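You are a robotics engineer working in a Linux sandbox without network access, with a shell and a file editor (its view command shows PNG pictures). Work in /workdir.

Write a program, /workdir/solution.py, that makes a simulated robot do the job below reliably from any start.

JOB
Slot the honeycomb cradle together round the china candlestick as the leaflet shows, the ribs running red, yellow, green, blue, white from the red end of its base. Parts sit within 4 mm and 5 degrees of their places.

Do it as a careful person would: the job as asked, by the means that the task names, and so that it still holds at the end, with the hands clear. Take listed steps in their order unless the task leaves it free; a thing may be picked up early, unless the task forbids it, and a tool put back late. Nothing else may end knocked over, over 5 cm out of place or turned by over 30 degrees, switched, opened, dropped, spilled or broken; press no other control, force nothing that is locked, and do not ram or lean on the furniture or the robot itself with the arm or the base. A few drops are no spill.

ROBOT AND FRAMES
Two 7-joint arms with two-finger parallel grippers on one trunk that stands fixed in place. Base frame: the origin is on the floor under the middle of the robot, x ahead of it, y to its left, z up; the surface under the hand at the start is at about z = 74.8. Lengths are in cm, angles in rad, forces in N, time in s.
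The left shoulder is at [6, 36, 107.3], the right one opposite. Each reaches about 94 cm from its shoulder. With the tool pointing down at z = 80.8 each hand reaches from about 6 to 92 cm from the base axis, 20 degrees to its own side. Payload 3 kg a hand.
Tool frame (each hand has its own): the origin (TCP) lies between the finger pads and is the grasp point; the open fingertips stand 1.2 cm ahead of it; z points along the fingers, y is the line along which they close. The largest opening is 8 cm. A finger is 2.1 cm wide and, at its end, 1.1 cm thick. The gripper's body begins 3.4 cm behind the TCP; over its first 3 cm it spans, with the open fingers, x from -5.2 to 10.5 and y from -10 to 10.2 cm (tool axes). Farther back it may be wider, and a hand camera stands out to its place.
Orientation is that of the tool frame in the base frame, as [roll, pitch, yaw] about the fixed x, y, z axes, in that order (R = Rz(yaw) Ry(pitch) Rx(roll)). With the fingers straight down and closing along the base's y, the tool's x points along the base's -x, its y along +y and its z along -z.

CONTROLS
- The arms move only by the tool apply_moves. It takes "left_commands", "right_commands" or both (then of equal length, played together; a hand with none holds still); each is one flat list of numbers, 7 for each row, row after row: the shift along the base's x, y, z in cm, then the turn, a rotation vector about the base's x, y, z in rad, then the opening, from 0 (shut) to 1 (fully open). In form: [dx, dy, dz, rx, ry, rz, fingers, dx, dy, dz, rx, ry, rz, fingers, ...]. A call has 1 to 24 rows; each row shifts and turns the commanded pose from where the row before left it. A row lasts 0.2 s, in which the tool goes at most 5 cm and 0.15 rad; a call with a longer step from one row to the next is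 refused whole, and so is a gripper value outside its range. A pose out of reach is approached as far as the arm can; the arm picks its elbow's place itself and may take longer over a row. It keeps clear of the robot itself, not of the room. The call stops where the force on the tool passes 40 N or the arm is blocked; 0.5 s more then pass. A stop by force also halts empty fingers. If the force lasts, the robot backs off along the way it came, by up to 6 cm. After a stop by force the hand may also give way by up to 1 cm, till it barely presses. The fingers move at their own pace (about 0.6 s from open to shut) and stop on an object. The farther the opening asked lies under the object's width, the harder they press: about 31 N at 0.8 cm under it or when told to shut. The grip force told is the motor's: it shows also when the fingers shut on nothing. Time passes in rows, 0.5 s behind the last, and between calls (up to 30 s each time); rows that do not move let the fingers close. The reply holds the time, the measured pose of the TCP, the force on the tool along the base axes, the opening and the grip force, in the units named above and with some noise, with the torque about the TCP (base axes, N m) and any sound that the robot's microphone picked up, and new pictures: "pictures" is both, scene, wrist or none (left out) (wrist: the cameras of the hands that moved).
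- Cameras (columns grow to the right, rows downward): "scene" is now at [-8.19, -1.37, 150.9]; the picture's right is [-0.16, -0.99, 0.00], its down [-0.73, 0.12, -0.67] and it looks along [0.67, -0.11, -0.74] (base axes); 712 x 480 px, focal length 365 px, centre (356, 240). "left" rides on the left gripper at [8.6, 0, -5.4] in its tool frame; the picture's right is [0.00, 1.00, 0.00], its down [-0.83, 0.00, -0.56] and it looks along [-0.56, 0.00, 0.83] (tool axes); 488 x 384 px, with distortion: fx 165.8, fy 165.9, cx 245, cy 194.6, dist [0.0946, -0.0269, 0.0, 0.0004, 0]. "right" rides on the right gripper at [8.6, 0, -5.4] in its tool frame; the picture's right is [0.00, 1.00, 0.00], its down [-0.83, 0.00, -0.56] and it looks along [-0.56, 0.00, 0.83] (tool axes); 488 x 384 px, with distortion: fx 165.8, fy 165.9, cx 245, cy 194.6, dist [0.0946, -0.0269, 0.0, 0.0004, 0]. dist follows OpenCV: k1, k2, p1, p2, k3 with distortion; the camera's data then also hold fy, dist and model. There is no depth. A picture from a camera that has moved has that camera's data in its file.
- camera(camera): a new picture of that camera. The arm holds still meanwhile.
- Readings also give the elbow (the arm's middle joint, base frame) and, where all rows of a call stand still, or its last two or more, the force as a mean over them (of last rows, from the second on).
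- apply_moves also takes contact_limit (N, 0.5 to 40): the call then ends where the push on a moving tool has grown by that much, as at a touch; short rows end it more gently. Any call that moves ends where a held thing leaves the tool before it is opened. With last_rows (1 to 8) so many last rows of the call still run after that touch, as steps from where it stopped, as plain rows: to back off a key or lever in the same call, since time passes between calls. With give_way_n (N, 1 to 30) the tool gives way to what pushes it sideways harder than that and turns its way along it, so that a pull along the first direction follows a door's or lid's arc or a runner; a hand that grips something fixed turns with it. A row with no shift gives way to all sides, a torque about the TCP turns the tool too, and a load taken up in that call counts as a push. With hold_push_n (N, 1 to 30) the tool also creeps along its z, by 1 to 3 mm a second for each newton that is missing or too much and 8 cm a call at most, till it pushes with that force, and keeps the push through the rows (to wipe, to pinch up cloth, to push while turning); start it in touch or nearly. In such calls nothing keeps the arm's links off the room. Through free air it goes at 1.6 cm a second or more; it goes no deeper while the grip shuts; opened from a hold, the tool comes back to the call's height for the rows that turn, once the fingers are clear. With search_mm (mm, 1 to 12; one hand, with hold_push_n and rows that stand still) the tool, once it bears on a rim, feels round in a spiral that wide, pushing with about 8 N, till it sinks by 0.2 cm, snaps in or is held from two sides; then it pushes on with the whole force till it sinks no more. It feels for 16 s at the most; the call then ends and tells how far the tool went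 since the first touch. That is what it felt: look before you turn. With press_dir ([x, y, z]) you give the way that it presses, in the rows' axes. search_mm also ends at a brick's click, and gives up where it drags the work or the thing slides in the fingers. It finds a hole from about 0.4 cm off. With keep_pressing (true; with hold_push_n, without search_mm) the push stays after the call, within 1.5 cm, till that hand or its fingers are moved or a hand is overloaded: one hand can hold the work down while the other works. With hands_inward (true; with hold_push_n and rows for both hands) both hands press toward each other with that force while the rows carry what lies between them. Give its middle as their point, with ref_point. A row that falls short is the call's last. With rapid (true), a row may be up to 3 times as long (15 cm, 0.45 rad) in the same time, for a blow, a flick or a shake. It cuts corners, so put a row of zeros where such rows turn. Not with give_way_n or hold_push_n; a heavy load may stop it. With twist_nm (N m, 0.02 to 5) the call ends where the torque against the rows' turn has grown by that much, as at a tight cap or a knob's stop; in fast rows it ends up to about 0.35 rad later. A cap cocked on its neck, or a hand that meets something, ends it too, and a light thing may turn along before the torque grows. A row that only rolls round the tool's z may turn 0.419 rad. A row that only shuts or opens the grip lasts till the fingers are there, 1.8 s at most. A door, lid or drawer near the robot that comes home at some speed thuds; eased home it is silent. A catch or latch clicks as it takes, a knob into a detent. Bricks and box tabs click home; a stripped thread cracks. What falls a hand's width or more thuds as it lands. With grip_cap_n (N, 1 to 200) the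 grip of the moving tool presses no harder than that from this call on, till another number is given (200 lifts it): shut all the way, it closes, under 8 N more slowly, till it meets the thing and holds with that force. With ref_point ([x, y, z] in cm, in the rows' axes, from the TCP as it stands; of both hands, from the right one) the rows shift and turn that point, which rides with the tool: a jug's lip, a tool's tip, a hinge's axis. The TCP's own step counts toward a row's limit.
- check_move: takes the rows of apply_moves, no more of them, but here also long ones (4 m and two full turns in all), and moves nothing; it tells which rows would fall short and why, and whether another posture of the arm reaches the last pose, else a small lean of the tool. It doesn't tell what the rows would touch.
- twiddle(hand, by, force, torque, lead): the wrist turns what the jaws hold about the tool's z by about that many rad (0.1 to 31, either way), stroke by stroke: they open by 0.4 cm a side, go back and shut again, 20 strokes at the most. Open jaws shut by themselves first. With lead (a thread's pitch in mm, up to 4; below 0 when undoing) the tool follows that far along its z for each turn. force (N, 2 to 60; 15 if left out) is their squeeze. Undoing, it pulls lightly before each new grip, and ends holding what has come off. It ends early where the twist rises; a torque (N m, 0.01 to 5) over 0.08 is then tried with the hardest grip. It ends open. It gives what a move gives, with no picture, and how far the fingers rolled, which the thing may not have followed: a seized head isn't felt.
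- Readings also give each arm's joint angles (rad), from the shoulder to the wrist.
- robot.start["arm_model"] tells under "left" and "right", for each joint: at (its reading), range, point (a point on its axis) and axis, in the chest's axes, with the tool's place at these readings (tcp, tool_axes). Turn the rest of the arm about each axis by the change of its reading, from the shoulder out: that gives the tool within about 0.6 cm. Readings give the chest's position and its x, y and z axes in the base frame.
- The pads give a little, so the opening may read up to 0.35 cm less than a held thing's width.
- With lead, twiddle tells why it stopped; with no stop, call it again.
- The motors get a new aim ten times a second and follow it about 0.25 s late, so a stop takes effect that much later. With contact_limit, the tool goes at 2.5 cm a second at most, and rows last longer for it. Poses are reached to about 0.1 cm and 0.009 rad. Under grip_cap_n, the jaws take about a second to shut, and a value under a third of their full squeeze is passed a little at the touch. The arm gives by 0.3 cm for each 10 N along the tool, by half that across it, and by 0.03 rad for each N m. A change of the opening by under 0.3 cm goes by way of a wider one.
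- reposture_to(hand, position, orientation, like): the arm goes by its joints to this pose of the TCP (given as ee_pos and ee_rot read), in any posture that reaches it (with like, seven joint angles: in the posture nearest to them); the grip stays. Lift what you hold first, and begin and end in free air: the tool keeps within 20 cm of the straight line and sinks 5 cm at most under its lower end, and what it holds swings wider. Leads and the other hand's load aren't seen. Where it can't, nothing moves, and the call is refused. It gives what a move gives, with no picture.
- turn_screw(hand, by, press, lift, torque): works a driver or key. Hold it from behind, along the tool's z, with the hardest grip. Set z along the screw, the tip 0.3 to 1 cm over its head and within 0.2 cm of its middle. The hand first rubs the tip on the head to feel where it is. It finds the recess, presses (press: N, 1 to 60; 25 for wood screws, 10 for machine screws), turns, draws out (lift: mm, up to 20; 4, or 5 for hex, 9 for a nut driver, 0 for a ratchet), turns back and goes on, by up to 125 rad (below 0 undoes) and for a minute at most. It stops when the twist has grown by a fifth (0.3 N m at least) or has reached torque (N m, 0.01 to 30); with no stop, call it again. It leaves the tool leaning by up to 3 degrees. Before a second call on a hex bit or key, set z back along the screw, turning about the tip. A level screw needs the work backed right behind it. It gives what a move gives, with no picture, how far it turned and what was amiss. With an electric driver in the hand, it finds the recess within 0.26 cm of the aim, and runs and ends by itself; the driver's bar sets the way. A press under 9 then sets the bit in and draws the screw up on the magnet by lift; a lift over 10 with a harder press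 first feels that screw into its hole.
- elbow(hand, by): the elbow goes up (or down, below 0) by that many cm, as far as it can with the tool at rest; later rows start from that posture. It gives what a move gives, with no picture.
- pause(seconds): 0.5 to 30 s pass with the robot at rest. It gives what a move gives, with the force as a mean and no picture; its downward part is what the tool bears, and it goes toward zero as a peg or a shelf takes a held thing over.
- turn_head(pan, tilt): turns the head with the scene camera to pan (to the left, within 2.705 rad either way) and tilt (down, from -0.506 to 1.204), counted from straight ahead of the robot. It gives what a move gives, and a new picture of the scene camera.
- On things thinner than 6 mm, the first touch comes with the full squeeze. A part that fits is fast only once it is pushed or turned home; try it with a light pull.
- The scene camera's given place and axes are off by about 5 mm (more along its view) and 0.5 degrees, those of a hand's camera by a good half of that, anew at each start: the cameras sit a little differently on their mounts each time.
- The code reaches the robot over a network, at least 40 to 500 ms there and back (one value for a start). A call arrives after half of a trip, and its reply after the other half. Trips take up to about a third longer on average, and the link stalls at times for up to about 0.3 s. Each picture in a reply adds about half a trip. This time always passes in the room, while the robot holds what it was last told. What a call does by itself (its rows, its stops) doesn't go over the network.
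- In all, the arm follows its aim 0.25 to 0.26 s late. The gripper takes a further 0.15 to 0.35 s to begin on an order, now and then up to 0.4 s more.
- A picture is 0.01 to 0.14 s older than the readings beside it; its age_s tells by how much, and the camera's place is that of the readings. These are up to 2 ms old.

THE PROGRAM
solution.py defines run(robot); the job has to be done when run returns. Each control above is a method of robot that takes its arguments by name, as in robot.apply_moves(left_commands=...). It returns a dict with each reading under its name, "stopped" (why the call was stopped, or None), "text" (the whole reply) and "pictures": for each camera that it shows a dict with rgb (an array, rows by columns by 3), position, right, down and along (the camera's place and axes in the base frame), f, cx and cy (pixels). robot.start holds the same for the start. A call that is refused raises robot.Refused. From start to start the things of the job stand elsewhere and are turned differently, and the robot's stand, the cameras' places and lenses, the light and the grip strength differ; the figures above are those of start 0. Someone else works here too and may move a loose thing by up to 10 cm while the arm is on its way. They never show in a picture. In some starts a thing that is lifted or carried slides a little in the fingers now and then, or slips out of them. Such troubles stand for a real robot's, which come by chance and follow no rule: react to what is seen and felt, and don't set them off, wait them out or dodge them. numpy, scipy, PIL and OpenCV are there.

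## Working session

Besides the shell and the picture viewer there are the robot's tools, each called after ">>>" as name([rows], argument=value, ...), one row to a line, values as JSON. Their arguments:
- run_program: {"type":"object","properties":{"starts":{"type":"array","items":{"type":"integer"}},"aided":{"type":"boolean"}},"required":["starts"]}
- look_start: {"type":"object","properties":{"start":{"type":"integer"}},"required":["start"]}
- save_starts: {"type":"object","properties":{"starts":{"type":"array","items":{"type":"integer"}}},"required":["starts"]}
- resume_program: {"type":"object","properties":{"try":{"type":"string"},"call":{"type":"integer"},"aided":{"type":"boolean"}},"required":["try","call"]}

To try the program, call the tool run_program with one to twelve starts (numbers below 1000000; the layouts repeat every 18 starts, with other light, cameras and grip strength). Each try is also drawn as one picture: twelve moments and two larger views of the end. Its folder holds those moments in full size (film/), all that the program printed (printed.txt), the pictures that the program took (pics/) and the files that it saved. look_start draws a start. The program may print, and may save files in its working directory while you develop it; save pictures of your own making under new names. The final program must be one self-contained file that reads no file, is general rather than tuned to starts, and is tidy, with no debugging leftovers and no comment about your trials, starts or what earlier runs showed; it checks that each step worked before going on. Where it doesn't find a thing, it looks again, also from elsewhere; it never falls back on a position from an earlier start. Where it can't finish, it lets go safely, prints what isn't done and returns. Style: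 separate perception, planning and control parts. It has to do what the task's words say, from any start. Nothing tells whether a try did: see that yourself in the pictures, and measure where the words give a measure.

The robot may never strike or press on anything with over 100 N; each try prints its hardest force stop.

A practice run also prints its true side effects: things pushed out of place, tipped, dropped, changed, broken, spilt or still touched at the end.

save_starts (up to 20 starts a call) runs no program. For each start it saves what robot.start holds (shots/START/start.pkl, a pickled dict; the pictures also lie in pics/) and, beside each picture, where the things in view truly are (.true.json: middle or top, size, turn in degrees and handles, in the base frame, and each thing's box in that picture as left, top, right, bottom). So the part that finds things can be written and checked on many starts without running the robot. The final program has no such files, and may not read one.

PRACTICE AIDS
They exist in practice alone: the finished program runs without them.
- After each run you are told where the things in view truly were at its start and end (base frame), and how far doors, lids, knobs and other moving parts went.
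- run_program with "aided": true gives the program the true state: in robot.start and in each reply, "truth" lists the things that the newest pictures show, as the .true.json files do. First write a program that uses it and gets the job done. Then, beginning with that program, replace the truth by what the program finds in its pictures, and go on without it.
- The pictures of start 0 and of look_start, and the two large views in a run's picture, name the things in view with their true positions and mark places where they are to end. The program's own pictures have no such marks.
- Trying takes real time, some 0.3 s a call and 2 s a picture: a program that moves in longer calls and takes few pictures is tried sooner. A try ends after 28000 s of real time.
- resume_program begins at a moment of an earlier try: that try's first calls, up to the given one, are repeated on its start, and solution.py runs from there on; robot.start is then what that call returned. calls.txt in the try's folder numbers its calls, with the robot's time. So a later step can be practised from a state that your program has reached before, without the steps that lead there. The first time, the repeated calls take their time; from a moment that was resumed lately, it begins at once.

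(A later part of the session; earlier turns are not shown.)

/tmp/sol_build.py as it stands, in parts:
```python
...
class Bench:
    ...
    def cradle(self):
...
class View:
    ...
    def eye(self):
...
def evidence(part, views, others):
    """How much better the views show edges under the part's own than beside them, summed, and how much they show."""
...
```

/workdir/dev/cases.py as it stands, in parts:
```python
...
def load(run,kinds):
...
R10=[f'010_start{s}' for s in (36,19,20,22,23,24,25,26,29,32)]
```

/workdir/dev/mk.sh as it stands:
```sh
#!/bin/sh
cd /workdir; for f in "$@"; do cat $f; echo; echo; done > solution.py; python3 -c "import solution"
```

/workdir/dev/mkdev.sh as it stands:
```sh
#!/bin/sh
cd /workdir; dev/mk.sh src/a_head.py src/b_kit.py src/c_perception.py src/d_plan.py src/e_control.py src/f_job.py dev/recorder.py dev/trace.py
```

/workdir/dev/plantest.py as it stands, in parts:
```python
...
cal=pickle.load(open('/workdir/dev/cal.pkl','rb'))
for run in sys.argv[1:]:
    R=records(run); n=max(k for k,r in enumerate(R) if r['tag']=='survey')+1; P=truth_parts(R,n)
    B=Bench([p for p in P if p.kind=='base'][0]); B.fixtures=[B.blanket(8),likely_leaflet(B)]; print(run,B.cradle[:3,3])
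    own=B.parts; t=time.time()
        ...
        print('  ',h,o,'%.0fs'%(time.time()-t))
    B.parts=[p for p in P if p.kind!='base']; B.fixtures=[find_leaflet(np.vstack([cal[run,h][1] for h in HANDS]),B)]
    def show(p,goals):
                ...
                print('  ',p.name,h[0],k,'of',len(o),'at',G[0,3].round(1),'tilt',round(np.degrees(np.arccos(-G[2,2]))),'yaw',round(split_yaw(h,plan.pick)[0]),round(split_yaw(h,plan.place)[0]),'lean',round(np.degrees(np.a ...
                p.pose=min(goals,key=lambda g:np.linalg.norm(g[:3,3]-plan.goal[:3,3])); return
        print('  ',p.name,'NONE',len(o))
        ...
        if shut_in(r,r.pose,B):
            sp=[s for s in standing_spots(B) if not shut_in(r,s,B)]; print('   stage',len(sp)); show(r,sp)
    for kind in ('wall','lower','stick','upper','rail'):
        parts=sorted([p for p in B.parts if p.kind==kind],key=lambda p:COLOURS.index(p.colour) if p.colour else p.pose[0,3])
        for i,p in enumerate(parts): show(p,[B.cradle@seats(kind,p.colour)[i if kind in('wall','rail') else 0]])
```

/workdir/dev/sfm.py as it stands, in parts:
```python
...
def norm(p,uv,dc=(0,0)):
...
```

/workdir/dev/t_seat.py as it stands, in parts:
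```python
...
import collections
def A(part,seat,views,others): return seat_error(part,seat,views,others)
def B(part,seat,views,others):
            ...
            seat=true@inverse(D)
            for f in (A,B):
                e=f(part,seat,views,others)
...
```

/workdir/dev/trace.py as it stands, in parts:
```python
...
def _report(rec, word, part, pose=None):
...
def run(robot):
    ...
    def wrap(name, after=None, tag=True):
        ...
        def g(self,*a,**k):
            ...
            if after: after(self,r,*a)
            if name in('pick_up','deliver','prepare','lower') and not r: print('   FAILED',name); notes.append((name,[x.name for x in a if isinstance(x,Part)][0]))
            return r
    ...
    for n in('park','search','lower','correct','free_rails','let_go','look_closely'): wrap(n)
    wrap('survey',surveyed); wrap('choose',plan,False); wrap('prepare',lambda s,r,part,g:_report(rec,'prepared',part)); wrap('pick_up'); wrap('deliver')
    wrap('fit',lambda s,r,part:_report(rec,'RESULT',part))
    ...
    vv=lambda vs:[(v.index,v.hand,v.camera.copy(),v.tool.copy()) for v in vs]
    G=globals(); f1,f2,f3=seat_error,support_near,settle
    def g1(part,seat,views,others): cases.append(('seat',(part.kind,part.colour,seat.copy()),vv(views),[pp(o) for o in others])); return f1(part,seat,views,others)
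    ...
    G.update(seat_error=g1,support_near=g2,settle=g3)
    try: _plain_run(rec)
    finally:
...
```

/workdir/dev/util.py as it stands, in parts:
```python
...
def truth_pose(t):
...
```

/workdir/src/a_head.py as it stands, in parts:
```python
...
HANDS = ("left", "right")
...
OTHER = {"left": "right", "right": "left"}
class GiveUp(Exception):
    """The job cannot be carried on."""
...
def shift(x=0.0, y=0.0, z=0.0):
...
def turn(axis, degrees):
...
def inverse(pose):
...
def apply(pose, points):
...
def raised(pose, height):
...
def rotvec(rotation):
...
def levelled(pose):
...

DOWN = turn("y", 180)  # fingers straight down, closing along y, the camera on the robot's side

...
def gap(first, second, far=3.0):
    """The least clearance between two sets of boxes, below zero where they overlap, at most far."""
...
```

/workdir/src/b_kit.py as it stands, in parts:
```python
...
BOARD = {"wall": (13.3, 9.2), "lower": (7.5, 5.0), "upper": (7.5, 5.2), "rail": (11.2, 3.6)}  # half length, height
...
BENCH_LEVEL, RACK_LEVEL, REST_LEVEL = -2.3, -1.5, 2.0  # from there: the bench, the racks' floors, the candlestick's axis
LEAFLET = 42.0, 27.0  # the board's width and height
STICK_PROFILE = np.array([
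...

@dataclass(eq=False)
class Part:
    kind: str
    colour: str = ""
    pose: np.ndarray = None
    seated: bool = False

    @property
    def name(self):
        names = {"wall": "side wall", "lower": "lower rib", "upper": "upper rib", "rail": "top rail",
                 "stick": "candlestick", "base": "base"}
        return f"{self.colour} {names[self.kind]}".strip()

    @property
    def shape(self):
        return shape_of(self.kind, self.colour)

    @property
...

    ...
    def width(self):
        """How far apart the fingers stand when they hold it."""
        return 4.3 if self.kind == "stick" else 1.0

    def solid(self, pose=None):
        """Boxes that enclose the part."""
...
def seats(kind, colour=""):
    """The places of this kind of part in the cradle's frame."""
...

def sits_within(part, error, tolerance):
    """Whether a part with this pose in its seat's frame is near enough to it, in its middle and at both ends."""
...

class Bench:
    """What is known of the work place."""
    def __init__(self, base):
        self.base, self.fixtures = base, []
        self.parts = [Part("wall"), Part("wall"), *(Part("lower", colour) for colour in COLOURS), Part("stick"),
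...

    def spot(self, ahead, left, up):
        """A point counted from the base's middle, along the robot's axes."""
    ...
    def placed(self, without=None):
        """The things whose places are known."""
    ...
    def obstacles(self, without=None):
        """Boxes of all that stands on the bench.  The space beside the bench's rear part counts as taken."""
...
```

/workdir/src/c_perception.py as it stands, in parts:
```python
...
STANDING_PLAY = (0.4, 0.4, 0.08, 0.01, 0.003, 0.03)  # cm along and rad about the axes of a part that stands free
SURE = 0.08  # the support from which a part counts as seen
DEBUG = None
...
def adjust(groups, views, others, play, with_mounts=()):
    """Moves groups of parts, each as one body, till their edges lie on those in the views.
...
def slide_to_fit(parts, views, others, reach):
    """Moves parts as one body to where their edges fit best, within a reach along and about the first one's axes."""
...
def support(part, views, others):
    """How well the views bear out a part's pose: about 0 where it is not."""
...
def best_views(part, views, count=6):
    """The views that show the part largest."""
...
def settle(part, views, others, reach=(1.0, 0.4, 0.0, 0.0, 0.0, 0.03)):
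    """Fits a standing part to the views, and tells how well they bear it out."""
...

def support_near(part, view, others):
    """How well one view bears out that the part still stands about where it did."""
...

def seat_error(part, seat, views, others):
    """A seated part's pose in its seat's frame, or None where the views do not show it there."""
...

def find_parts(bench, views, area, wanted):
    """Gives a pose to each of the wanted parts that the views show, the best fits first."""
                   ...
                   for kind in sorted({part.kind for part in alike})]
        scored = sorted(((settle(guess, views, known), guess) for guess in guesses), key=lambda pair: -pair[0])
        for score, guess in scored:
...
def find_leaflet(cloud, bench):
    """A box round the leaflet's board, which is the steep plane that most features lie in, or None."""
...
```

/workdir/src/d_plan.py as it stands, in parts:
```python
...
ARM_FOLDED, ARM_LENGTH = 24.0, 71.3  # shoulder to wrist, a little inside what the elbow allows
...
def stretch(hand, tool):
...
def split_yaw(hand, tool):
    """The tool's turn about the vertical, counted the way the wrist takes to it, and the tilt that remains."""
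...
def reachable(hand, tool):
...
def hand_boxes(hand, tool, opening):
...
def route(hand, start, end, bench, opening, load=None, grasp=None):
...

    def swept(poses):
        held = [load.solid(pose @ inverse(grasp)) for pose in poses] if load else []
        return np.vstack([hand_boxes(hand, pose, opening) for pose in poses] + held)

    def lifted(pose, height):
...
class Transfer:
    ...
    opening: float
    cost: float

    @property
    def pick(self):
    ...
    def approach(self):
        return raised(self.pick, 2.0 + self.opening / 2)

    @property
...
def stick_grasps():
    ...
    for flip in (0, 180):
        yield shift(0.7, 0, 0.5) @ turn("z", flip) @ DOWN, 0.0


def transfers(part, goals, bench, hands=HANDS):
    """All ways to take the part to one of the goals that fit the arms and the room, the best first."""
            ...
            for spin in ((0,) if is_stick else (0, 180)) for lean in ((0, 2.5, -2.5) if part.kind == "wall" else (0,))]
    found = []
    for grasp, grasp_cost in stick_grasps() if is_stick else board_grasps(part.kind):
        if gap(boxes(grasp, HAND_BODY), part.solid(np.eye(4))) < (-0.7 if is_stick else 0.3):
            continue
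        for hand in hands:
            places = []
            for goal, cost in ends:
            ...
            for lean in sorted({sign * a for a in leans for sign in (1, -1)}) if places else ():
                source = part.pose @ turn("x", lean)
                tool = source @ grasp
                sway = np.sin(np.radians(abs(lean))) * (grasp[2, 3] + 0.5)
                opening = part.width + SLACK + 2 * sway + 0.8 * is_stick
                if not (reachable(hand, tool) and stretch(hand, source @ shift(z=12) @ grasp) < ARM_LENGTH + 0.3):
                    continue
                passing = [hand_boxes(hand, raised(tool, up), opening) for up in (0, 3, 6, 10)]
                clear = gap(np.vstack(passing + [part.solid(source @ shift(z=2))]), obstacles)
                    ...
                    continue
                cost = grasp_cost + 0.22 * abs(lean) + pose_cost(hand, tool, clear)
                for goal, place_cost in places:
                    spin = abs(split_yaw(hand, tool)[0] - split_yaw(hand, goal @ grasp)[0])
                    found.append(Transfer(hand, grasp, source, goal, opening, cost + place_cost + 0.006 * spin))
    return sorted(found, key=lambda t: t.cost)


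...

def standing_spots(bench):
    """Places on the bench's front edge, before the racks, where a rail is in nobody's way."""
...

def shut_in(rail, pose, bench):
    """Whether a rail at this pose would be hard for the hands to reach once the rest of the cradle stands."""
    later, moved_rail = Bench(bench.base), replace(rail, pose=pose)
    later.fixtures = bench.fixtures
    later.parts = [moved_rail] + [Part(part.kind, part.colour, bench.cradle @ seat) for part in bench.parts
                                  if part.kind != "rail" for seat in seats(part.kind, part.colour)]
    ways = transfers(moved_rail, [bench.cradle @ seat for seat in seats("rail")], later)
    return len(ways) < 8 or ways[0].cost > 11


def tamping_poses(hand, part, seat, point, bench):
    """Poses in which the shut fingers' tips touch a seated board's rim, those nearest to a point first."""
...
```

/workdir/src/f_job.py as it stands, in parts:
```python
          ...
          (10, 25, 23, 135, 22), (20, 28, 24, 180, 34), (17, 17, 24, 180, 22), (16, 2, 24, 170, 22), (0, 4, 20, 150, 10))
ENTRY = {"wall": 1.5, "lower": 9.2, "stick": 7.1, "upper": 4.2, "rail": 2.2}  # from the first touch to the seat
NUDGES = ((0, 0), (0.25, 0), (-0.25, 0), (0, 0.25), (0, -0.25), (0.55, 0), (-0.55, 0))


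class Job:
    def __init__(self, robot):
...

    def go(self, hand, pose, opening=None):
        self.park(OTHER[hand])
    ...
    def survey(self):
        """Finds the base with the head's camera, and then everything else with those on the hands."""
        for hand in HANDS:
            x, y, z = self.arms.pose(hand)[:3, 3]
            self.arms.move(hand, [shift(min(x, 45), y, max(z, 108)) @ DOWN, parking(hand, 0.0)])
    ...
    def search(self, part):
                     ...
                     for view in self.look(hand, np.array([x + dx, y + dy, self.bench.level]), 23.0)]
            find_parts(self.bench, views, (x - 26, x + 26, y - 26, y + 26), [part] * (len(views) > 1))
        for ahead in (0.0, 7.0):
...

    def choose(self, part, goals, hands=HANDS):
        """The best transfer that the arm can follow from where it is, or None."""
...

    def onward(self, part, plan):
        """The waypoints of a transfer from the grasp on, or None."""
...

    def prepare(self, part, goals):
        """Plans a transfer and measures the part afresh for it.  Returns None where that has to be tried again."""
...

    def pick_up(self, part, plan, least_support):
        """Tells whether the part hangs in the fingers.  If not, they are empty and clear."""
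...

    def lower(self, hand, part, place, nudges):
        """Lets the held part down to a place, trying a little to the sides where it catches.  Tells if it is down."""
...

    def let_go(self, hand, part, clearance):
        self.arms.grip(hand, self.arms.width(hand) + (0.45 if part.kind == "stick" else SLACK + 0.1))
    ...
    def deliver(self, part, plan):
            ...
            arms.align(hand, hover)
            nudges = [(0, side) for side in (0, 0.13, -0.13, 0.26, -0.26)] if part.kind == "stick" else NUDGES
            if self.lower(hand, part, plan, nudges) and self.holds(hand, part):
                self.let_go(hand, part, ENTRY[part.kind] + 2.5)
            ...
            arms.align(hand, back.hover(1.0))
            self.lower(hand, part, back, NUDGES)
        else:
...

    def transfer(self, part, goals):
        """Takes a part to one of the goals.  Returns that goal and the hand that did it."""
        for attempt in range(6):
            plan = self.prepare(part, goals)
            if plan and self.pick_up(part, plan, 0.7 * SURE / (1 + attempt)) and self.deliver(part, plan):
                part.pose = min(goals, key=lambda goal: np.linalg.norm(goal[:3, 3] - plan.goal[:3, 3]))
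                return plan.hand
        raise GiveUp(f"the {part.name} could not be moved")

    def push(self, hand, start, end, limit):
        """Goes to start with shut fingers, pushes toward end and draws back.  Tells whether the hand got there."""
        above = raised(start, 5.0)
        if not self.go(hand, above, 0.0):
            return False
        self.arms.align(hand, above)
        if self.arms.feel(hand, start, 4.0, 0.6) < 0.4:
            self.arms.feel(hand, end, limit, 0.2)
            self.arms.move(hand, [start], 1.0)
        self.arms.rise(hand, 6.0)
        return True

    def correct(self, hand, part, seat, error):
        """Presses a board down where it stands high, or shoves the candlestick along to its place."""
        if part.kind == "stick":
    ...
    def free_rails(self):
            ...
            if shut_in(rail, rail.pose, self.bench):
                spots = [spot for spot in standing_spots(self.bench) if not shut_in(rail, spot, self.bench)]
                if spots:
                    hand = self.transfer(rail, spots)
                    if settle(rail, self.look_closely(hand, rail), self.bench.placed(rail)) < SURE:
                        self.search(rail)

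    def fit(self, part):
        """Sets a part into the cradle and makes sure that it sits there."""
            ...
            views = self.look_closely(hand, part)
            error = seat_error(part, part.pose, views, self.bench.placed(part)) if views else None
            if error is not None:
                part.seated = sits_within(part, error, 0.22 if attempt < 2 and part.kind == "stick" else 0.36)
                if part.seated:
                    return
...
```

```bash
cd /workdir; cp -r src dev/src_v10; python3 - <<'E'
import re
def sub(path, old, new, count=1):
    s=open(path).read(); assert s.count(old)>=1, (path, old[:60]); open(path,'w').write(s.replace(old,new,count))
A,B,C,D,E_,F=['src/'+n for n in('a_head.py','b_kit.py','c_perception.py','d_plan.py','e_control.py','f_job.py')]
sub(A,'''DOWN = turn("y", 180)''','''def lean_of(pose):
    """How far a pose is tipped about its own x."""
    return np.degrees(np.arctan2(pose[2, 1], pose[2, 2]))


DOWN = turn("y", 180)''')
sub(C,'''def support_near(part, view, others):''','''def remeasure(part, views, others):
    """A part's pose as the views show it near its last one, upright or leaning in its rack, or None."""
    views, best, best_score = best_views(part, views), None, SURE
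    for lean in (0, RACK_LEAN, -RACK_LEAN) if part.kind in BOARD else (0,):
        trial = replace(part, pose=levelled(part.pose) @ turn("x", lean))
        slide_to_fit([trial], views, others, (1.0, 0.4, 0.0, 0.04 * bool(lean), 0.0, 0.03))
        adjust([[trial]], views, others, STANDING_PLAY)
        score = support(trial, views, others) * (0.8 if lean else 1.0)
        if DEBUG: print('   remeasure', lean, round(score, 2))
        if score > best_score:
            best, best_score = levelled(trial.pose) @ turn("x", lean_of(trial.pose) * bool(lean)), score
    return best


def support_near(part, view, others):''')
sub(B,'''LEAFLET = 42.0''','''RACK_LEAN = 11.0  # how far a board can tip in its rack
LEAFLET = 42.0''')
E
cat > dev/t_lean.py <<'E'
import sys,time; sys.path.insert(0,'/workdir/dev')
from cases import *
import sol, io, contextlib
np.set_printoptions(suppress=True,precision=2,linewidth=200)
sol.DEBUG=True
for run in sys.argv[1:] or R10:
    for part,views,others,t in load(run,['settle']):
        if part.kind=='stick': continue
        f=io.StringIO()
        with contextlib.redirect_stdout(f): p=remeasure(part,views,others)
        sc=[float(l.split()[-1]) for l in f.getvalue().splitlines()]
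        if t.get('tilt',0)>2 or p is None or abs(lean_of(p))>0.1 or max(sc[1:])>0.6*sc[0]:
            print(run,part.name,sc,'true tilt',t.get('tilt'),None if p is None else (round(lean_of(p),1),np.array(t['centre'])-apply(p,[0,0,BOARD[part.kind][1]/2])))
E
cat dev/data.py | head -40; python3 dev/t_lean.py
```

```text
"""Recorded pictures with the tool pose, opening and truth."""
import sys,pickle,cv2,numpy as np
from scipy.spatial.transform import Rotation
np.set_printoptions(suppress=True,linewidth=200,precision=2,legacy='1.25')
def records(run):
    L=pickle.load(open(f'/workdir/runs/{run}/log.pkl','rb')); st={}; out=[]
    for i,e in enumerate(L):
        st.update(e['reply'])
        for c,p in e['reply']['pictures'].items():
            r=dict(i=i,tag=e['tag'] or 'start',cam=c,pic=dict(p,rgb=cv2.imdecode(p['rgb'],1)),truth=e['reply'].get('truth'),tool=None,width=8)
            if c!='scene':
                T=np.eye(4); T[:3,3]=st[c+'_ee_pos']; T[:3,:3]=Rotation.from_euler('xyz',st[c+'_ee_rot']).as_matrix(); r['tool']=T; r['width']=st[c+'_grip_width']
            out.append(r)
    return out
def build(*names):
    import types; m=types.ModuleType('sol'); sys.modules['sol']=m
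    src='\n\n'.join(open(f'/workdir/src/{n}.py').read() for n in names or ('a_head','b_kit','c_perception','d_plan','e_control','f_job'))
    open('/tmp/sol_build.py','w').write(src); exec(compile(src,'/tmp/sol_build.py','exec'),m.__dict__); return m
RUNS=[f'008_start{s}' for s in (2,3,5,6,9,10,11,12,13,16)]+[f'007_start{s}' for s in (0,1,4,7,14,15)]
010_start36 top rail [0.22, 0.15, 0.1] true tilt 0 (0.0, array([-0.02,  0.1 ,  0.04]))
010_start19 top rail [0.19, 0.09, 0.15] true tilt 0 (0.0, array([0.  , 0.07, 0.29]))
010_start22 top rail [0.17, 0.03, 0.12] true tilt 0 (0.0, array([-0.04,  0.03,  0.24]))
010_start24 top rail [0.24, 0.17, 0.15] true tilt 0 (0.0, array([-0.01, -0.08,  0.24]))
010_start24 top rail [0.27, 0.09, 0.18] true tilt 0 (0.0, array([-0.08,  0.21,  0.22]))
010_start25 side wall [0.01, 0.02, 0.16] true tilt 12 (-13.5, array([-0.09,  0.01,  0.22]))
010_start25 side wall [0.05, 0.02, 0.03] true tilt 12 None
010_start25 side wall [0.06, 0.02, 0.03] true tilt 12 None
010_start25 side wall [0.06, 0.02, 0.04] true tilt 12 None
010_start25 side wall [0.07, 0.02, 0.03] true tilt 12 None
010_start25 side wall [0.06, 0.02, 0.04] true tilt 12 None
010_start26 top rail [0.21, 0.13, 0.06] true tilt 0 (0.0, array([-0.02,  0.04,  0.15]))
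```

```bash
cd /workdir; python3 - <<'E'
def sub(path, old, new, count=1):
    s=open(path).read(); assert s.count(old)>=1, (path, old[:60]); open(path,'w').write(s.replace(old,new,count))
def between(path, a, b, new):
    s=open(path).read(); i=s.index(a); j=s.index(b,i) if b else len(s); open(path,'w').write(s[:i]+new+s[j:])
A,B,C,D,E_,F=['src/'+n for n in('a_head.py','b_kit.py','c_perception.py','d_plan.py','e_control.py','f_job.py')]

# ---- kit
between(B,'def sits_within','class Bench','''def sits_well(part, error, leeway):
    """Whether a part that is seen at this pose in its seat's frame can be left as it is."""
    points = part.shape.bounds.mean(0) + np.outer((0, -1, 1), (part.shape.bounds[1, 0], 0, 0))
    moves = apply(error, points) - points
    along, across, up = (0.25, 0.5, 0.75) if part.kind == "stick" else (0.4, 0.4, 0.2)
    return abs(moves[0, 0]) < along + leeway and abs(moves[0, 1]) < across + leeway and moves[:, 2].max() < up + leeway


''')
sub(B,'return 4.3 if self.kind == "stick" else 1.0','return 4.05 if self.kind == "stick" else 1.0')
sub(B,'self.base, self.fixtures = base, []','self.base, self.fixtures, self.vacated = base, [], []')

# ---- perception
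between(C,'def remeasure','def support_near','''def remeasure(part, views, others):
    """Fits a part that stands upright or leans in its rack, and tells how well the views bear it out."""
    views, start, height = best_views(part, views), levelled(part.pose), part.shape.bounds[1, 2]
    best = settle(trial := replace(part, pose=start), views, others), levelled(trial.pose)
    for lean, pivot in itertools.product((RACK_LEAN, -RACK_LEAN), (0, height)) if height > 4 else ():
        trial.pose = start @ shift(z=pivot) @ turn("x", lean) @ shift(z=-pivot)
        score = 0.8 * settle(trial, views, others, (1.0, 0.4, 0.0, 0.04, 0.0, 0.03))
        if score > best[0]:
            best = score, levelled(trial.pose) @ turn("x", lean_of(trial.pose))
    if DEBUG: print('   remeasure', round(best[0], 2), round(lean_of(best[1])))
    score, part.pose = best
    return score


''')
between(C,'def seat_error','def find_parts','''def seat_error(part, views, others):
    """A part's pose in its seat's frame as the views show it, home or caught on the way there, or None."""
    slope = np.degrees(1.0 / part.shape.bounds[1, 0])
    best, error = SURE, None
    for height, pitch in ((0.0, 0.0), (1.7, 0.0), (1.0, slope), (1.0, -slope)):
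        trial = replace(part, pose=part.pose @ shift(z=height) @ turn("y", pitch))
        slide_to_fit([trial], views, others, (0.8, 0.3, 0.8, 0.0, 0.04, 0.0))
        adjust([[trial]], views, others, (0.4, 0.4, 0.4, 0.01, 0.03, 0.02))
        score = support(trial, views, others) * (0.85 if height else 1.0)
        if score > best:
            best, error = score, inverse(part.pose) @ trial.pose
    if DEBUG and error is not None: print('   seat', part.name, error[:3, 3], np.degrees(rotvec(error[:3, :3])), round(best, 2))
    return error


''')
sub(C,'def find_parts(bench, views, area, wanted):','def find_parts(bench, views, area, wanted, fit=settle):')
sub(C,'((settle(guess, views, known), guess)','((fit(guess, views, known), guess)')

# ---- planning
sub(D,'''    def swept(poses):
        held = [load.solid(pose @ inverse(grasp)) for pose in poses] if load else []
''','''    def swept(poses):
        sags = [turn("y", sag) @ inverse(grasp) for sag in (-load.sag, load.sag)] if load else []
        held = [load.solid(pose @ sag) for pose in poses for sag in sags]
''')
sub(B,'''    def solid(self, pose=None):''','''    @property
    def sag(self):
        """How far it may swing down between the finger pads."""
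        return 25.0 if self.kind == "stick" else 6.0

    def solid(self, pose=None):''')
sub(D,'''        return raised(self.pick, 2.0 + self.opening / 2)
''','''        return shift(*(2.0 + self.opening / 2) * self.upward) @ self.pick
''')
sub(D,'''    cost: float
''','''    cost: float
    upward: np.ndarray   # the part's own up before it is touched
''')
sub(D,'shift(0.7, 0, 0.5)','shift(1.3, 0, 0.5)')
sub(D,'''    found = []
    for grasp, grasp_cost in stick''','''    tipped, upward, found = lean_of(part.pose), part.pose[:3, 2], []
    for grasp, grasp_cost in stick''')
sub(D,'''                source = part.pose @ turn("x", lean)
                tool = source @ grasp
                sway = np.sin(np.radians(abs(lean))) * (grasp[2, 3] + 0.5)
''','''                source = part.pose @ turn("x", lean - tipped)
                tool = source @ grasp
                sway = np.sin(np.radians(abs(lean - tipped))) * (grasp[2, 3] + 0.5)
''')
sub(D,'''                if not (reachable(hand, tool) and stretch(hand, source @ shift(z=12) @ grasp) < ARM_LENGTH + 0.3):
''','''                if (opening > 8.0 or not reachable(hand, tool)
                        or stretch(hand, source @ shift(z=12) @ grasp) > ARM_LENGTH + 0.3):
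''')
sub(D,'hand_boxes(hand, raised(tool, up), opening) for up','hand_boxes(hand, shift(*up * upward) @ tool, opening) for up')
sub(D,'0.22 * abs(lean) + pose_cost','0.22 * abs(lean - tipped) + pose_cost')
sub(D,'''                    found.append(Transfer(hand, grasp, source, goal, opening, cost + place_cost + 0.006 * spin))
    return sorted(found, key=lambda t: t.cost)
''','''                    found.append(Transfer(hand, grasp, source, goal, opening, cost + place_cost + 0.006 * spin, upward))
    return sorted(found, key=lambda way: way.cost)
''')
between(D,'def standing_spots','def shut_in','''def standing_spots(part, bench):
    """Free places for a board: on the bench's front edge, and where a board of its length has left a rack."""
    spots = [shift(*bench.spot(-12.4, 25 * side, BENCH_LEVEL)) @ turn("z", 90) for side in (1, -1)]
    spots += [gone.pose for gone in bench.vacated if BOARD[gone.kind][0] == BOARD[part.kind][0]]
    return [spot for spot in spots if gap(part.solid(spot), bench.obstacles()[3:]) > 1.2]


def stepping_stones(part, goals, bench):
    """The few free places from which a board is easiest to take on to one of the goals."""
    costs = []
    for spot in standing_spots(part, bench) if part.kind in BOARD else ():
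        there = replace(part, pose=spot)
        ways = transfers(there, goals, bench.with_parts([there if p is part else p for p in bench.parts]))
        costs += [(way.cost, spot) for way in ways[:1]]
    return [spot for _, spot in sorted(costs, key=lambda pair: pair[0])[:2]]


''')
between(D,'def shut_in','def tamping_poses','''def shut_in(rail, pose, bench):
    """Whether a rail at this pose would be hard for the hands to reach once the rest of the cradle stands."""
    there = replace(rail, pose=pose)
    later = bench.with_parts([there] + [Part(part.kind, part.colour, bench.cradle @ seat) for part in bench.parts
                                        if part.kind != "rail" for seat in seats(part.kind, part.colour)])
    ways = transfers(there, [bench.cradle @ seat for seat in seats("rail")], later)
    return len(ways) < 8 or ways[0].cost > 11


''')
sub(B,'''    def spot(self, ahead, left, up):''','''    def with_parts(self, parts):
        """The bench as it would be with these parts on it."""
        other = Bench(self.base)
        other.fixtures, other.parts = self.fixtures, parts
        return other

    def spot(self, ahead, left, up):''')

# ---- job
sub(F,'[part] * (len(views) > 1))','[part] * (len(views) > 1), remeasure)',2)
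between(F,'    def choose(self','    def onward','''    def choose(self, part, goals):
        """The best transfer that an arm can follow from where it is, or None."""
        ways = transfers(part, goals, self.bench)
        shortlist = [way for hand in HANDS for way in [way for way in ways if way.hand == hand][:20]]
        for plan in sorted(shortlist, key=lambda way: way.cost):
            self.park(OTHER[plan.hand])
            there = route(plan.hand, self.arms.pose(plan.hand), plan.approach, self.bench, 8.0)
            onward = there and self.onward(part, plan)
            if onward and self.arms.can_follow(plan.hand, there + onward):
                return plan
        return None

''')
between(F,'    def prepare(self','    def pick_up','''    def confirm(self, part, plan):
        """Measures the part afresh and tells whether the plan, adjusted to that, still holds."""
        views = self.look_closely(plan.hand, part, split_yaw(plan.hand, plan.pick)[0])
        seen = replace(part)
        if not views or remeasure(seen, views, self.bench.placed(part)) < SURE:
            self.search(part)
            return False
        change, part.pose = inverse(part.pose) @ seen.pose, seen.pose
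        plan.source = seen.pose @ inverse(change) @ inverse(seen.pose) @ seen.pose @ change @ inverse(seen.pose) @ seen.pose
        return True

''')
E
grep -n "def confirm" -A12 src/f_job.py
```

```text
132:    def confirm(self, part, plan):
133-        """Measures the part afresh and tells whether the plan, adjusted to that, still holds."""
134-        views = self.look_closely(plan.hand, part, split_yaw(plan.hand, plan.pick)[0])
135-        seen = replace(part)
136-        if not views or remeasure(seen, views, self.bench.placed(part)) < SURE:
137-            self.search(part)
138-            return False
139-        change, part.pose = inverse(part.pose) @ seen.pose, seen.pose
140-        plan.source = seen.pose @ inverse(change) @ inverse(seen.pose) @ seen.pose @ change @ inverse(seen.pose) @ seen.pose
141-        return True
142-
143-    def pick_up(self, part, plan, least_support):
144-        """Tells whether the part hangs in the fingers.  If not, they are empty and clear."""
```

```bash
cd /workdir; python3 - <<'E'
def sub(path, old, new, count=1):
    s=open(path).read(); assert s.count(old)>=1, (path, old[:60]); open(path,'w').write(s.replace(old,new,count))
def between(path, a, b, new):
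    s=open(path).read(); i=s.index(a); j=s.index(b,i) if b else len(s); open(path,'w').write(s[:i]+new+s[j:])
A,B,C,D,E_,F=['src/'+n for n in('a_head.py','b_kit.py','c_perception.py','d_plan.py','e_control.py','f_job.py')]
between(F,'        change, part.pose = inverse','    def pick_up','''        surprise = np.linalg.norm(seen.top - part.top)
        plan.source, part.pose = seen.pose @ inverse(part.pose) @ plan.source, seen.pose
        return surprise < 0.7

''')
between(F,'    def transfer(self','    def push(','''    def transfer(self, part, goals):
        """Takes a part to one of the goals, by way of another place if need be.  Returns the hand that did it."""
        for attempt in range(8):
            if part.pose is None:
                self.search(part)
            targets, plan = goals, self.choose(part, goals)
            if plan is None:
                self.park_both()
                plan = self.choose(part, goals)
            if plan is None:
                targets = stepping_stones(part, goals, self.bench)
                plan = self.choose(part, targets)
            if plan is None:
                raise GiveUp(f"no hand can get at the {part.name}")
            if (self.confirm(part, plan) and self.pick_up(part, plan, 0.7 * SURE / (1 + attempt))
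                    and self.deliver(part, plan)):
                self.bench.vacated.append(replace(part, pose=levelled(part.pose)))
                part.pose = min(targets, key=lambda goal: np.linalg.norm(goal[:3, 3] - plan.goal[:3, 3]))
                if targets is goals:
                    return plan.hand
        raise GiveUp(f"the {part.name} could not be moved")

''')
sub(F,'''    def go(self, hand''','''    def park_both(self):
        for hand in HANDS:
            self.park(hand)

    def go(self, hand''')
between(F,'    def lower(self','    def let_go','''    def lower(self, hand, part, plan):
        """Lets the held part down to its goal, trying a little to the sides where it catches.  Tells if it is down."""
        arms, touch = self.arms, STICK_TOUCH if part.kind == "stick" else BOARD_TOUCH
        for count, nudge in enumerate(touch.nudges):
            target = shift(*plan.goal[:3, :2] @ nudge) @ plan.place
            if count:
                arms.feel(hand, raised(arms.pose(hand), 0.7), 15.0)
                arms.feel(hand, raised(target, arms.pose(hand)[2, 3] - target[2, 3]), 4.0)
            for limit in touch.limits:
                arms.feel(hand, raised(target, -0.3), limit)
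                above = arms.pose(hand)[2, 3] - target[2, 3]
                if above < touch.home:
                    break
            if above < touch.near_enough:
                return True
        return False

''')
between(F,'NUDGES = (','class Job','''

@dataclass
class Touch:
    """How a held part is let down into its seat."""
    nudges: tuple       # offsets along and across it that are tried in turn
    limits: tuple       # ever firmer pushes, in N
    home: float         # how far above its seat it is pushed no further
    near_enough: float  # how far above its seat it may be let go


BOARD_TOUCH = Touch(((0, 0), (0.25, 0), (-0.25, 0), (0, 0.25), (0, -0.25), (0.55, 0), (-0.55, 0)),
                    (6.0, 8.0, 12.0, 16.0), 0.25, 0.95)
STICK_TOUCH = Touch(tuple((-0.15, side) for side in (0, 0.13, -0.13, 0.26, -0.26)), (5.0, 7.0), 1.5, 1.8)


''')
sub(F,'"stick": 7.1','"stick": 8.0')
sub(F,'''            nudges = [(0, side) for side in (0, 0.13, -0.13, 0.26, -0.26)] if part.kind == "stick" else NUDGES
            if self.lower(hand, part, plan, nudges) and''','''            if self.lower(hand, part, plan) and''')
sub(F,'self.lower(hand, part, back, NUDGES)','self.lower(hand, part, back)')
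sub(F,'standing_spots(self.bench)','standing_spots(rail, self.bench)')
between(F,'                    hand = self.transfer(rail, spots)','    def fit(','''                    hand = self.transfer(rail, spots)
                    if remeasure(rail, self.look_closely(hand, rail), self.bench.placed(rail)) < SURE:
                        self.search(rail)

''')
sub(F,'''            error = seat_error(part, part.pose, views, self.bench.placed(part)) if views else None
            if error is not None:
                part.seated = sits_within(part, error, 0.22 if attempt < 2 and part.kind == "stick" else 0.36)
''','''            error = seat_error(part, views, self.bench.placed(part)) if views else None
            if error is not None:
                part.seated = sits_well(part, error, attempt * (0.15 if part.kind == "stick" else 0.05))
''')
sub(D,'if BOARD[gone.kind][0] == BOARD[part.kind][0]]','if gone.shape.bounds[1, 0] == part.shape.bounds[1, 0]]')
sub(D,'def transfers(part, goals, bench, hands=HANDS):','def transfers(part, goals, bench):')
sub(D,'        for hand in hands:\n','        for hand in HANDS:\n')

T='dev/trace.py'
sub(T,"('pick_up','deliver','prepare','lower')","('pick_up','deliver','confirm','lower')")
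sub(T,"wrap('prepare',lambda","wrap('confirm',lambda")
between(T,"    G=globals();","    try: _plain_run",'''    G=globals(); f1,f2,f3=seat_error,support_near,remeasure
    def g1(part,views,others): cases.append(('seat',pp(part),vv(views),[pp(o) for o in others])); return f1(part,views,others)
    def g2(part,view,others): cases.append(('still',pp(part),vv([view]),[pp(o) for o in others])); return f2(part,view,others)
    def g3(part,views,others):
        if rec.tag=='confirm': cases.append(('settle',pp(part),vv(views),[pp(o) for o in others]))
        return f3(part,views,others)
    G.update(seat_error=g1,support_near=g2,remeasure=g3)
    f4=Job.lower
    def g4(self,hand,part,plan):
        rec.tag='held'; v=self.view(hand); held=replace(part,pose=v.tool@inverse(plan.grasp)); rec.tag='deliver'
        cases.append(('held',pp(held),vv([v]),[pp(o) for o in self.bench.placed(part)])); _report(rec,'held',held)
        return f4(self,hand,part,plan)
    Job.lower=g4
''')
E
sed -i 's/def A(part,seat,views,others): return seat_error(part,seat,views,others)/def A(part,seat,views,others): return seat_error(replace(part,pose=seat),views,others)/; s/for f in (A,B):/for f in (A,):/' dev/t_seat.py
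dev/mkdev.sh; (python3 dev/t_lean.py 2>&1 | head -1 >/dev/null); timeout 550 python3 dev/t_seat.py
```

```text
('lower', '0', 'A') 40 none 0 zmax [-0.33 -0.08  0.14] zmid [-0.34 -0.18  0.03] x [-0.2   0.03  0.22] y [-0.08 -0.02  0.07]
('lower', 'end.9', 'A') 40 none 0 zmax [0.32 0.66 0.85] zmid [0.07 0.3  0.49] x [-0.24 -0.02  0.07] y [-0.08 -0.02  0.07]
('lower', 'z.5', 'A') 40 none 0 zmax [0.28 0.45 0.66] zmid [0.15 0.32 0.53] x [-0.16  0.08  0.25] y [-0.09 -0.01  0.07]
('lower', 'z1.6', 'A') 40 none 0 zmax [-0.92  1.53  1.76] zmid [-0.93  1.41  1.61] x [-0.2   0.03  0.26] y [-0.4  -0.01  0.34]
('rail', '0', 'A') 14 none 0 zmax [-0.28 -0.17  1.2 ] zmid [-0.34 -0.19  1.16] x [-0.22 -0.05  0.83] y [-0.08  0.03  0.32]
('rail', 'end.9', 'A') 14 none 0 zmax [0.5  0.72 1.05] zmid [0.11 0.24 0.48] x [-0.21 -0.02  0.09] y [-0.07  0.03  0.07]
('rail', 'z.5', 'A') 14 none 0 zmax [0.21 0.36 1.7 ] zmid [0.15 0.32 1.65] x [-0.57  0.01  0.12] y [-0.1   0.03  0.32]
('rail', 'z1.6', 'A') 14 none 0 zmax [-0.57  1.45  1.79] zmid [-0.57  1.41  1.58] x [-0.11  0.04  0.95] y [-0.33  0.01  0.06]
('stick', '0', 'A') 20 none 0 zmax [0.11 0.4  0.52] zmid [0.01 0.24 0.39] x [-0.08  0.15  0.26] y [-0.09  0.    0.05]
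('stick', 'end.9', 'A') 20 none 0 zmax [0.73 1.26 1.4 ] zmid [0.45 0.69 0.85] x [-0.08  0.18  0.28] y [-0.07  0.    0.05]
('stick', 'z.5', 'A') 20 none 0 zmax [0.69 0.88 1.05] zmid [0.63 0.73 0.89] x [-0.08  0.15  0.27] y [-0.07  0.    0.04]
('stick', 'z1.6', 'A') 20 none 0 zmax [1.83 2.   2.15] zmid [1.62 1.8  1.98] x [0.08 0.17 0.29] y [-0.09  0.01  0.05]
('upper', '0', 'A') 35 none 0 zmax [-0.27 -0.11  0.13] zmid [-0.29 -0.13  0.1 ] x [-0.09  0.01  0.08] y [-0.06  0.    0.1 ]
('upper', 'end.9', 'A') 35 none 0 zmax [0.48 0.71 0.94] zmid [0.16 0.33 0.57] x [-0.14 -0.01  0.05] y [-0.07  0.    0.1 ]
('upper', 'z.5', 'A') 35 none 0 zmax [0.24 0.4  0.66] zmid [0.21 0.37 0.62] x [-0.15  0.01  0.08] y [-0.06  0.    0.1 ]
('upper', 'z1.6', 'A') 35 none 0 zmax [1.26 1.5  1.76] zmid [1.21 1.48 1.72] x [-0.14  0.01  0.12] y [-0.08  0.    0.1 ]
('wall', '0', 'A') 19 none 0 zmax [-0.28 -0.18 -0.07] zmid [-0.29 -0.22 -0.11] x [-0.06  0.04  0.15] y [-0.07 -0.02  0.03]
('wall', 'end.9', 'A') 19 none 0 zmax [0.57 0.72 0.84] zmid [0.16 0.23 0.34] x [-0.04  0.05  0.15] y [-0.07 -0.02  0.03]
('wall', 'z.5', 'A') 19 none 0 zmax [0.2  0.32 0.43] zmid [0.2  0.28 0.39] x [-0.05  0.04  0.14] y [-0.06 -0.02  0.03]
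('wall', 'z1.6', 'A') 19 none 0 zmax [1.3  1.42 1.55] zmid [1.3  1.39 1.49] x [-0.08  0.05  0.11] y [-0.06 -0.02  0.03]
```

```bash
cd /workdir; cat > dev/t_seat2.py <<'E'
import sys,time; sys.path.insert(0,'/workdir/dev')
from cases import *
import collections
out=collections.defaultdict(list)
for run in R10:
    for part,views,others,t in load(run,['seat']):
        if part.kind not in('rail','lower'): continue
        true=truth_pose(t)
        if (true[:3,0]@part.pose[:3,0])<0: true=true@turn('z',180)
        for name,D in (('0',np.eye(4)),('z1.6',shift(z=1.6))):
            seat=true@inverse(D); slope=np.degrees(1.0 / part.shape.bounds[1, 0]); r=[]
            for height, pitch in ((0.0, 0.0), (1.7, 0.0), (1.0, slope), (1.0, -slope)):
                trial = replace(part, pose=seat @ shift(z=height) @ turn("y", pitch))
                slide_to_fit([trial], views, others, (0.8, 0.3, 0.8, 0.0, 0.04, 0.0))
                adjust([[trial]], views, others, (0.4, 0.4, 0.4, 0.01, 0.03, 0.02))
                g,a=evidence(trial,views,others)
                r.append((round((inverse(seat)@trial.pose)[2,3],1),round(g/(a+20),2),round(g),round(a)))
            good=[x for x in r if abs(x[0]-D[2,3]+.15)<.4]; bad=[x for x in r if x not in good]
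            if bad and (not good or max(x[1] for x in bad)>0.75*max(x[1] for x in good)): print(run,part.name,name,r)
E
timeout 550 python3 dev/t_seat2.py
```

```text
010_start19 top rail z1.6 [(-0.3, 0.19, 62, 306), (1.4, 0.22, 81, 345), (1.5, 0.19, 68, 344), (1.5, 0.2, 72, 343)]
010_start22 white lower rib z1.6 [(-0.8, 0.14, 24, 145), (1.4, 0.15, 33, 199), (1.8, 0.12, 27, 208), (1.4, 0.15, 32, 190)]
010_start22 top rail z1.6 [(-0.5, 0.15, 45, 282), (1.4, 0.15, 54, 333), (1.5, 0.16, 57, 342), (1.6, 0.17, 58, 330)]
010_start22 top rail 0 [(0.1, 0.15, 51, 320), (1.2, 0.16, 56, 333), (1.4, 0.12, 40, 326), (0.2, 0.13, 45, 318)]
010_start23 blue lower rib z1.6 [(-0.8, 0.14, 21, 123), (1.5, 0.18, 37, 184), (1.5, 0.14, 28, 181), (1.3, 0.14, 28, 175)]
010_start23 white lower rib z1.6 [(-0.7, 0.16, 22, 120), (1.4, 0.21, 45, 198), (1.3, 0.2, 44, 196), (1.3, 0.18, 38, 187)]
010_start23 top rail 0 [(-0.2, 0.2, 67, 308), (1.2, 0.16, 57, 334), (1.2, 0.14, 50, 328), (1.2, 0.16, 56, 334)]
010_start24 top rail 0 [(-0.2, 0.17, 58, 326), (1.4, 0.15, 54, 343), (0.1, 0.11, 40, 344), (-0.0, 0.16, 57, 326)]
010_start24 top rail z1.6 [(-0.5, 0.15, 45, 279), (1.4, 0.17, 58, 326), (1.5, 0.13, 48, 333), (1.4, 0.18, 61, 319)]
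010_start24 top rail 0 [(-0.3, 0.17, 57, 317), (1.2, 0.2, 69, 322), (1.3, 0.14, 51, 344), (1.2, 0.15, 50, 323)]
010_start24 top rail z1.6 [(-0.6, 0.18, 52, 269), (1.3, 0.17, 56, 308), (1.3, 0.15, 51, 313), (1.2, 0.15, 50, 312)]
010_start26 white lower rib z1.6 [(-0.9, 0.24, 32, 114), (1.5, 0.23, 51, 199), (1.4, 0.23, 49, 194), (1.4, 0.17, 36, 190)]
010_start26 top rail z1.6 [(1.0, 0.1, 34, 327), (1.3, 0.13, 45, 331), (1.5, 0.11, 38, 319), (1.4, 0.12, 42, 341)]
010_start32 top rail z1.6 [(-0.3, 0.18, 56, 291), (1.4, 0.23, 81, 328), (1.4, 0.17, 58, 331), (1.4, 0.19, 65, 322)]
```

```bash
cd /workdir; python3 - <<'E'
def between(path, a, b, new):
    s=open(path).read(); i=s.index(a); j=s.index(b,i) if b else len(s); open(path,'w').write(s[:i]+new+s[j:])
C='src/c_perception.py'
between(C,'def seat_error','def find_parts','''def seat_error(part, views, others):
    """A part's pose in its seat's frame as the views show it, home or caught on the way there, or None."""
    slope, fits = np.degrees(1.0 / part.shape.bounds[1, 0]), []
    for height, pitch in ((0.0, 0.0), (1.7, 0.0), (1.0, slope), (1.0, -slope)):
        trial = replace(part, pose=part.pose @ shift(z=height) @ turn("y", pitch))
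        slide_to_fit([trial], views, others, (0.8, 0.3, 0.8, 0.0, 0.04, 0.0))
        adjust([[trial]], views, others, (0.4, 0.4, 0.4, 0.01, 0.03, 0.02))
        fits.append((evidence(trial, views, others)[0] * (0.72 if height else 1.0), trial))
    best = max(fits, key=lambda fit: fit[0])[1]
    if DEBUG: print('   seat', part.name, (inverse(part.pose) @ best.pose)[:3, 3], np.degrees(rotvec((inverse(part.pose) @ best.pose)[:3, :3])), round(support(best, views, others), 2))
    return inverse(part.pose) @ best.pose if support(best, views, others) > SURE else None


''')
E
dev/mkdev.sh; sed -i 's/standing_spots(B)/standing_spots(r,B)/' dev/plantest.py; python3 - <<'E'
s=open('/workdir/dev/plantest.py').read()
s=s.replace("for run in sys.argv[1:]:\n","for run in sys.argv[1:]:\n    if (run,'left') not in cal: cal.update({(run,h):(None,np.zeros((0,3))) for h in HANDS})\n")
s=s.replace("B.fixtures=[find_leaflet(np.vstack([cal[run,h][1] for h in HANDS]),B)]","B.fixtures=[find_leaflet(np.vstack([cal[run,h][1] for h in HANDS]),B)]")
s=s.replace("                p.pose=min(goals","                B.vacated.append(replace(p)); \n                if p.colour=='red' and p.kind=='lower': q=[x for x in B.parts if x.kind=='lower' and x.colour=='yellow'][0]; show.later=q\n                p.pose=min(goals")
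s=s.replace("for i,p in enumerate(parts): show(p,[B.cradle@seats(kind,p.colour)[i if kind in('wall','rail') else 0]])","""for i,p in enumerate(parts):
            goals=[B.cradle@seats(kind,p.colour)[i if kind in('wall','rail') else 0]]
            if p.kind=='lower' and '11' in run:
                st=stepping_stones(p,goals,B); print('    stones',[x[:3,3] for x in st],[(w.hand,round(w.cost,1),w.goal[:2,3]) for w in transfers(p,st,B)[:2]])
            show(p,goals)""")
open('/workdir/dev/plantest.py','w').write(s)
E
timeout 550 python3 dev/plantest.py 008_start11 008_start3
```

```text
008_start11 [43.3  0.5 76.3]
   left [(0, 5, 0, 22), (0, 3, 0, 0), (0, 3, -30, 0), (0, 3, -70, 10), (0, 3, -90, 22), (0, 3, -135, 22), (0, 3, -120, 34), (0, 3, -150, 22), (0, 3, -170, 22), (0, 3, -150, 10)] 3s
   right [(0, 5, 0, 22), (0, 3, 0, 0), (0, 3, 30, 0), (0, 3, 70, 10), (0, 3, 90, 22), (0, 3, 135, 22), (0, 3, 120, 34), (0, 3, 150, 22), (0, 3, 170, 22), (0, 3, 150, 10)] 6s
   side wall l 0 of 849 at -2.2 tilt 0 yaw -90 -90 lean 0 cost 3.9 bend 0.53 0.55 t 8 1 3 17
   side wall l 0 of 1866 at -2.2 tilt 0 yaw -90 -90 lean 0 cost 2.3 bend 0.57 0.43 t 11 1 3 23
    stones [array([30.9, 25.5, 74. ]), array([ 30.9, -24.5,  74. ])] [('left', 7.1, array([ 30.9, -24.5])), ('left', 7.3, array([ 30.9, -24.5]))]
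   red lower rib l 0 of 72 at 7.2 tilt 28 yaw 0 0 lean 0 cost 7.3 bend 0.95 1.06 t 2 0 3 17
    stones [array([41.5, 25.7, 74.8]), array([30.9, 25.5, 74. ])] [('right', 10.8, array([30.9, 25.5])), ('right', 10.9, array([41.5, 25.7]))]
   yellow lower rib r 0 of 132 at -7.2 tilt 28 yaw 180 180 lean 0 cost 11.6 bend 0.69 -0.0 t 2 0 3 17
    stones [array([41.5, 25.7, 74.8]), array([41.5, 35.6, 74.8])] [('left', 8.8, array([41.5, 25.7])), ('left', 9.0, array([41.5, 25.7]))]
   green lower rib r 0 of 303 at -7.2 tilt 28 yaw 180 180 lean 0 cost 8.5 bend 0.34 -0.11 t 2 0 3 17
    stones [array([41.5, 25.7, 74.8]), array([41.5, 22.4, 74.8])] [('left', 5.3, array([41.5, 25.7])), ('left', 5.4, array([41.5, 25.7]))]
   blue lower rib l 0 of 224 at 7.2 tilt 28 yaw 0 0 lean 0 cost 7.5 bend 0.95 1.15 t 2 1 3 17
    stones [array([41.5, 32.3, 74.8]), array([41.5, 25.7, 74.8])] [('left', 3.3, array([41.5, 25.7])), ('left', 3.3, array([41.5, 25.7]))]
   white lower rib l 0 of 416 at 7.2 tilt 28 yaw 0 0 lean 0 cost 6.0 bend 0.94 1.19 t 2 0 3 17
   candlestick r 0 of 4 at 1.3 tilt 0 yaw 90 90 lean 0 cost 1.7 bend 0.37 0.43 t 0 1 3 20
   red upper rib r 0 of 144 at 0.0 tilt 0 yaw 180 180 lean 0 cost 3.6 bend 0.17 0.64 t 3 0 3 17
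   yellow upper rib r 0 of 532 at 0.0 tilt 0 yaw 0 0 lean 0 cost 3.6 bend 0.15 0.59 t 4 1 3 17
   green upper rib r 0 of 676 at 0.0 tilt 0 yaw 0 0 lean 0 cost 3.5 bend 0.16 0.55 t 4 0 3 17
   blue upper rib l 0 of 594 at -7.2 tilt 22 yaw -180 -180 lean 0 cost 7.1 bend 0.37 0.18 t 4 0 3 17
   white upper rib r 0 of 1329 at 0.0 tilt 0 yaw 0 0 lean 0 cost 2.0 bend 0.13 0.46 t 4 0 3 17
   top rail l 0 of 139 at -2.6 tilt 0 yaw -90 -90 lean 0 cost 3.3 bend 0.3 0.56 t 4 0 3 17
   top rail l 0 of 144 at 2.6 tilt 0 yaw -89 -90 lean 0 cost 3.2 bend 0.8 0.51 t 3 1 3 20
008_start3 [58.3  0.5 76.3]
   left [(0, 5, 0, 22), (0, 3, 0, 0), (0, 3, -30, 0), (0, 3, -70, 10), (0, 3, -90, 22), (0, 3, -135, 22), (0, 3, -180, 22), (0, 3, -180, 22), (0, 3, -170, 22), (0, 3, -150, 10)] 3s
   right [(0, 3, 0, 22), (0, 3, 0, 0), (0, 3, 30, 0), (0, 3, 70, 10), (0, 3, 90, 22), (0, 3, 135, 22), (0, 3, 180, 22), (0, 3, 180, 22), (0, 3, 170, 22), (0, 3, 150, 10)] 6s
   side wall l 0 of 715 at -2.2 tilt 0 yaw -90 -90 lean 0 cost 4.4 bend 0.81 0.76 t 5 1 3 17
   side wall l 0 of 1237 at -2.2 tilt 0 yaw -90 -90 lean 0 cost 2.8 bend 0.88 0.6 t 7 1 3 23
   red lower rib l 0 of 106 at 7.2 tilt 28 yaw 0 0 lean 0 cost 7.9 bend 1.24 1.4 t 2 0 3 17
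   yellow lower rib l 0 of 126 at -7.2 tilt 28 yaw -180 -180 lean 0 cost 11.2 bend -0.57 -0.15 t 2 1 3 17
   green lower rib r 0 of 441 at -7.2 tilt 28 yaw 180 180 lean 0 cost 8.6 bend 0.37 -0.06 t 3 1 3 17
   blue lower rib l 0 of 192 at 7.2 tilt 28 yaw 0 -180 lean 0 cost 9.6 bend 1.23 0.02 t 3 1 3 17
   white lower rib l 0 of 529 at 7.2 tilt 28 yaw 0 -180 lean 0 cost 7.8 bend 1.23 0.09 t 3 1 3 17
   candlestick r 0 of 4 at 1.3 tilt 0 yaw 90 90 lean 0 cost 2.2 bend 0.65 0.64 t 0 1 3 20
   red upper rib r 0 of 128 at 0.0 tilt 0 yaw 0 0 lean 0 cost 3.6 bend 0.4 0.84 t 5 1 3 17
   yellow upper rib r 0 of 402 at 0.0 tilt 0 yaw 0 0 lean 0 cost 3.5 bend 0.38 0.78 t 5 1 3 17
   green upper rib r 0 of 676 at 0.0 tilt 0 yaw 0 0 lean 0 cost 3.4 bend 0.39 0.73 t 6 1 3 17
   blue upper rib l 0 of 682 at -7.2 tilt 22 yaw -180 -180 lean 0 cost 7.3 bend 0.44 0.22 t 6 1 3 17
   white upper rib r 0 of 1401 at 0.0 tilt 0 yaw 0 0 lean 0 cost 1.9 bend 0.37 0.64 t 7 1 3 17
   top rail l 0 of 319 at 5.5 tilt 10 yaw -174 -90 lean 0 cost 7.2 bend 0.04 1.02 t 6 1 3 17
   top rail l 0 of 48 at 10.6 tilt 35 yaw -106 -90 lean 0 cost 9.1 bend 0.95 0.27 t 5 1 3 20
```

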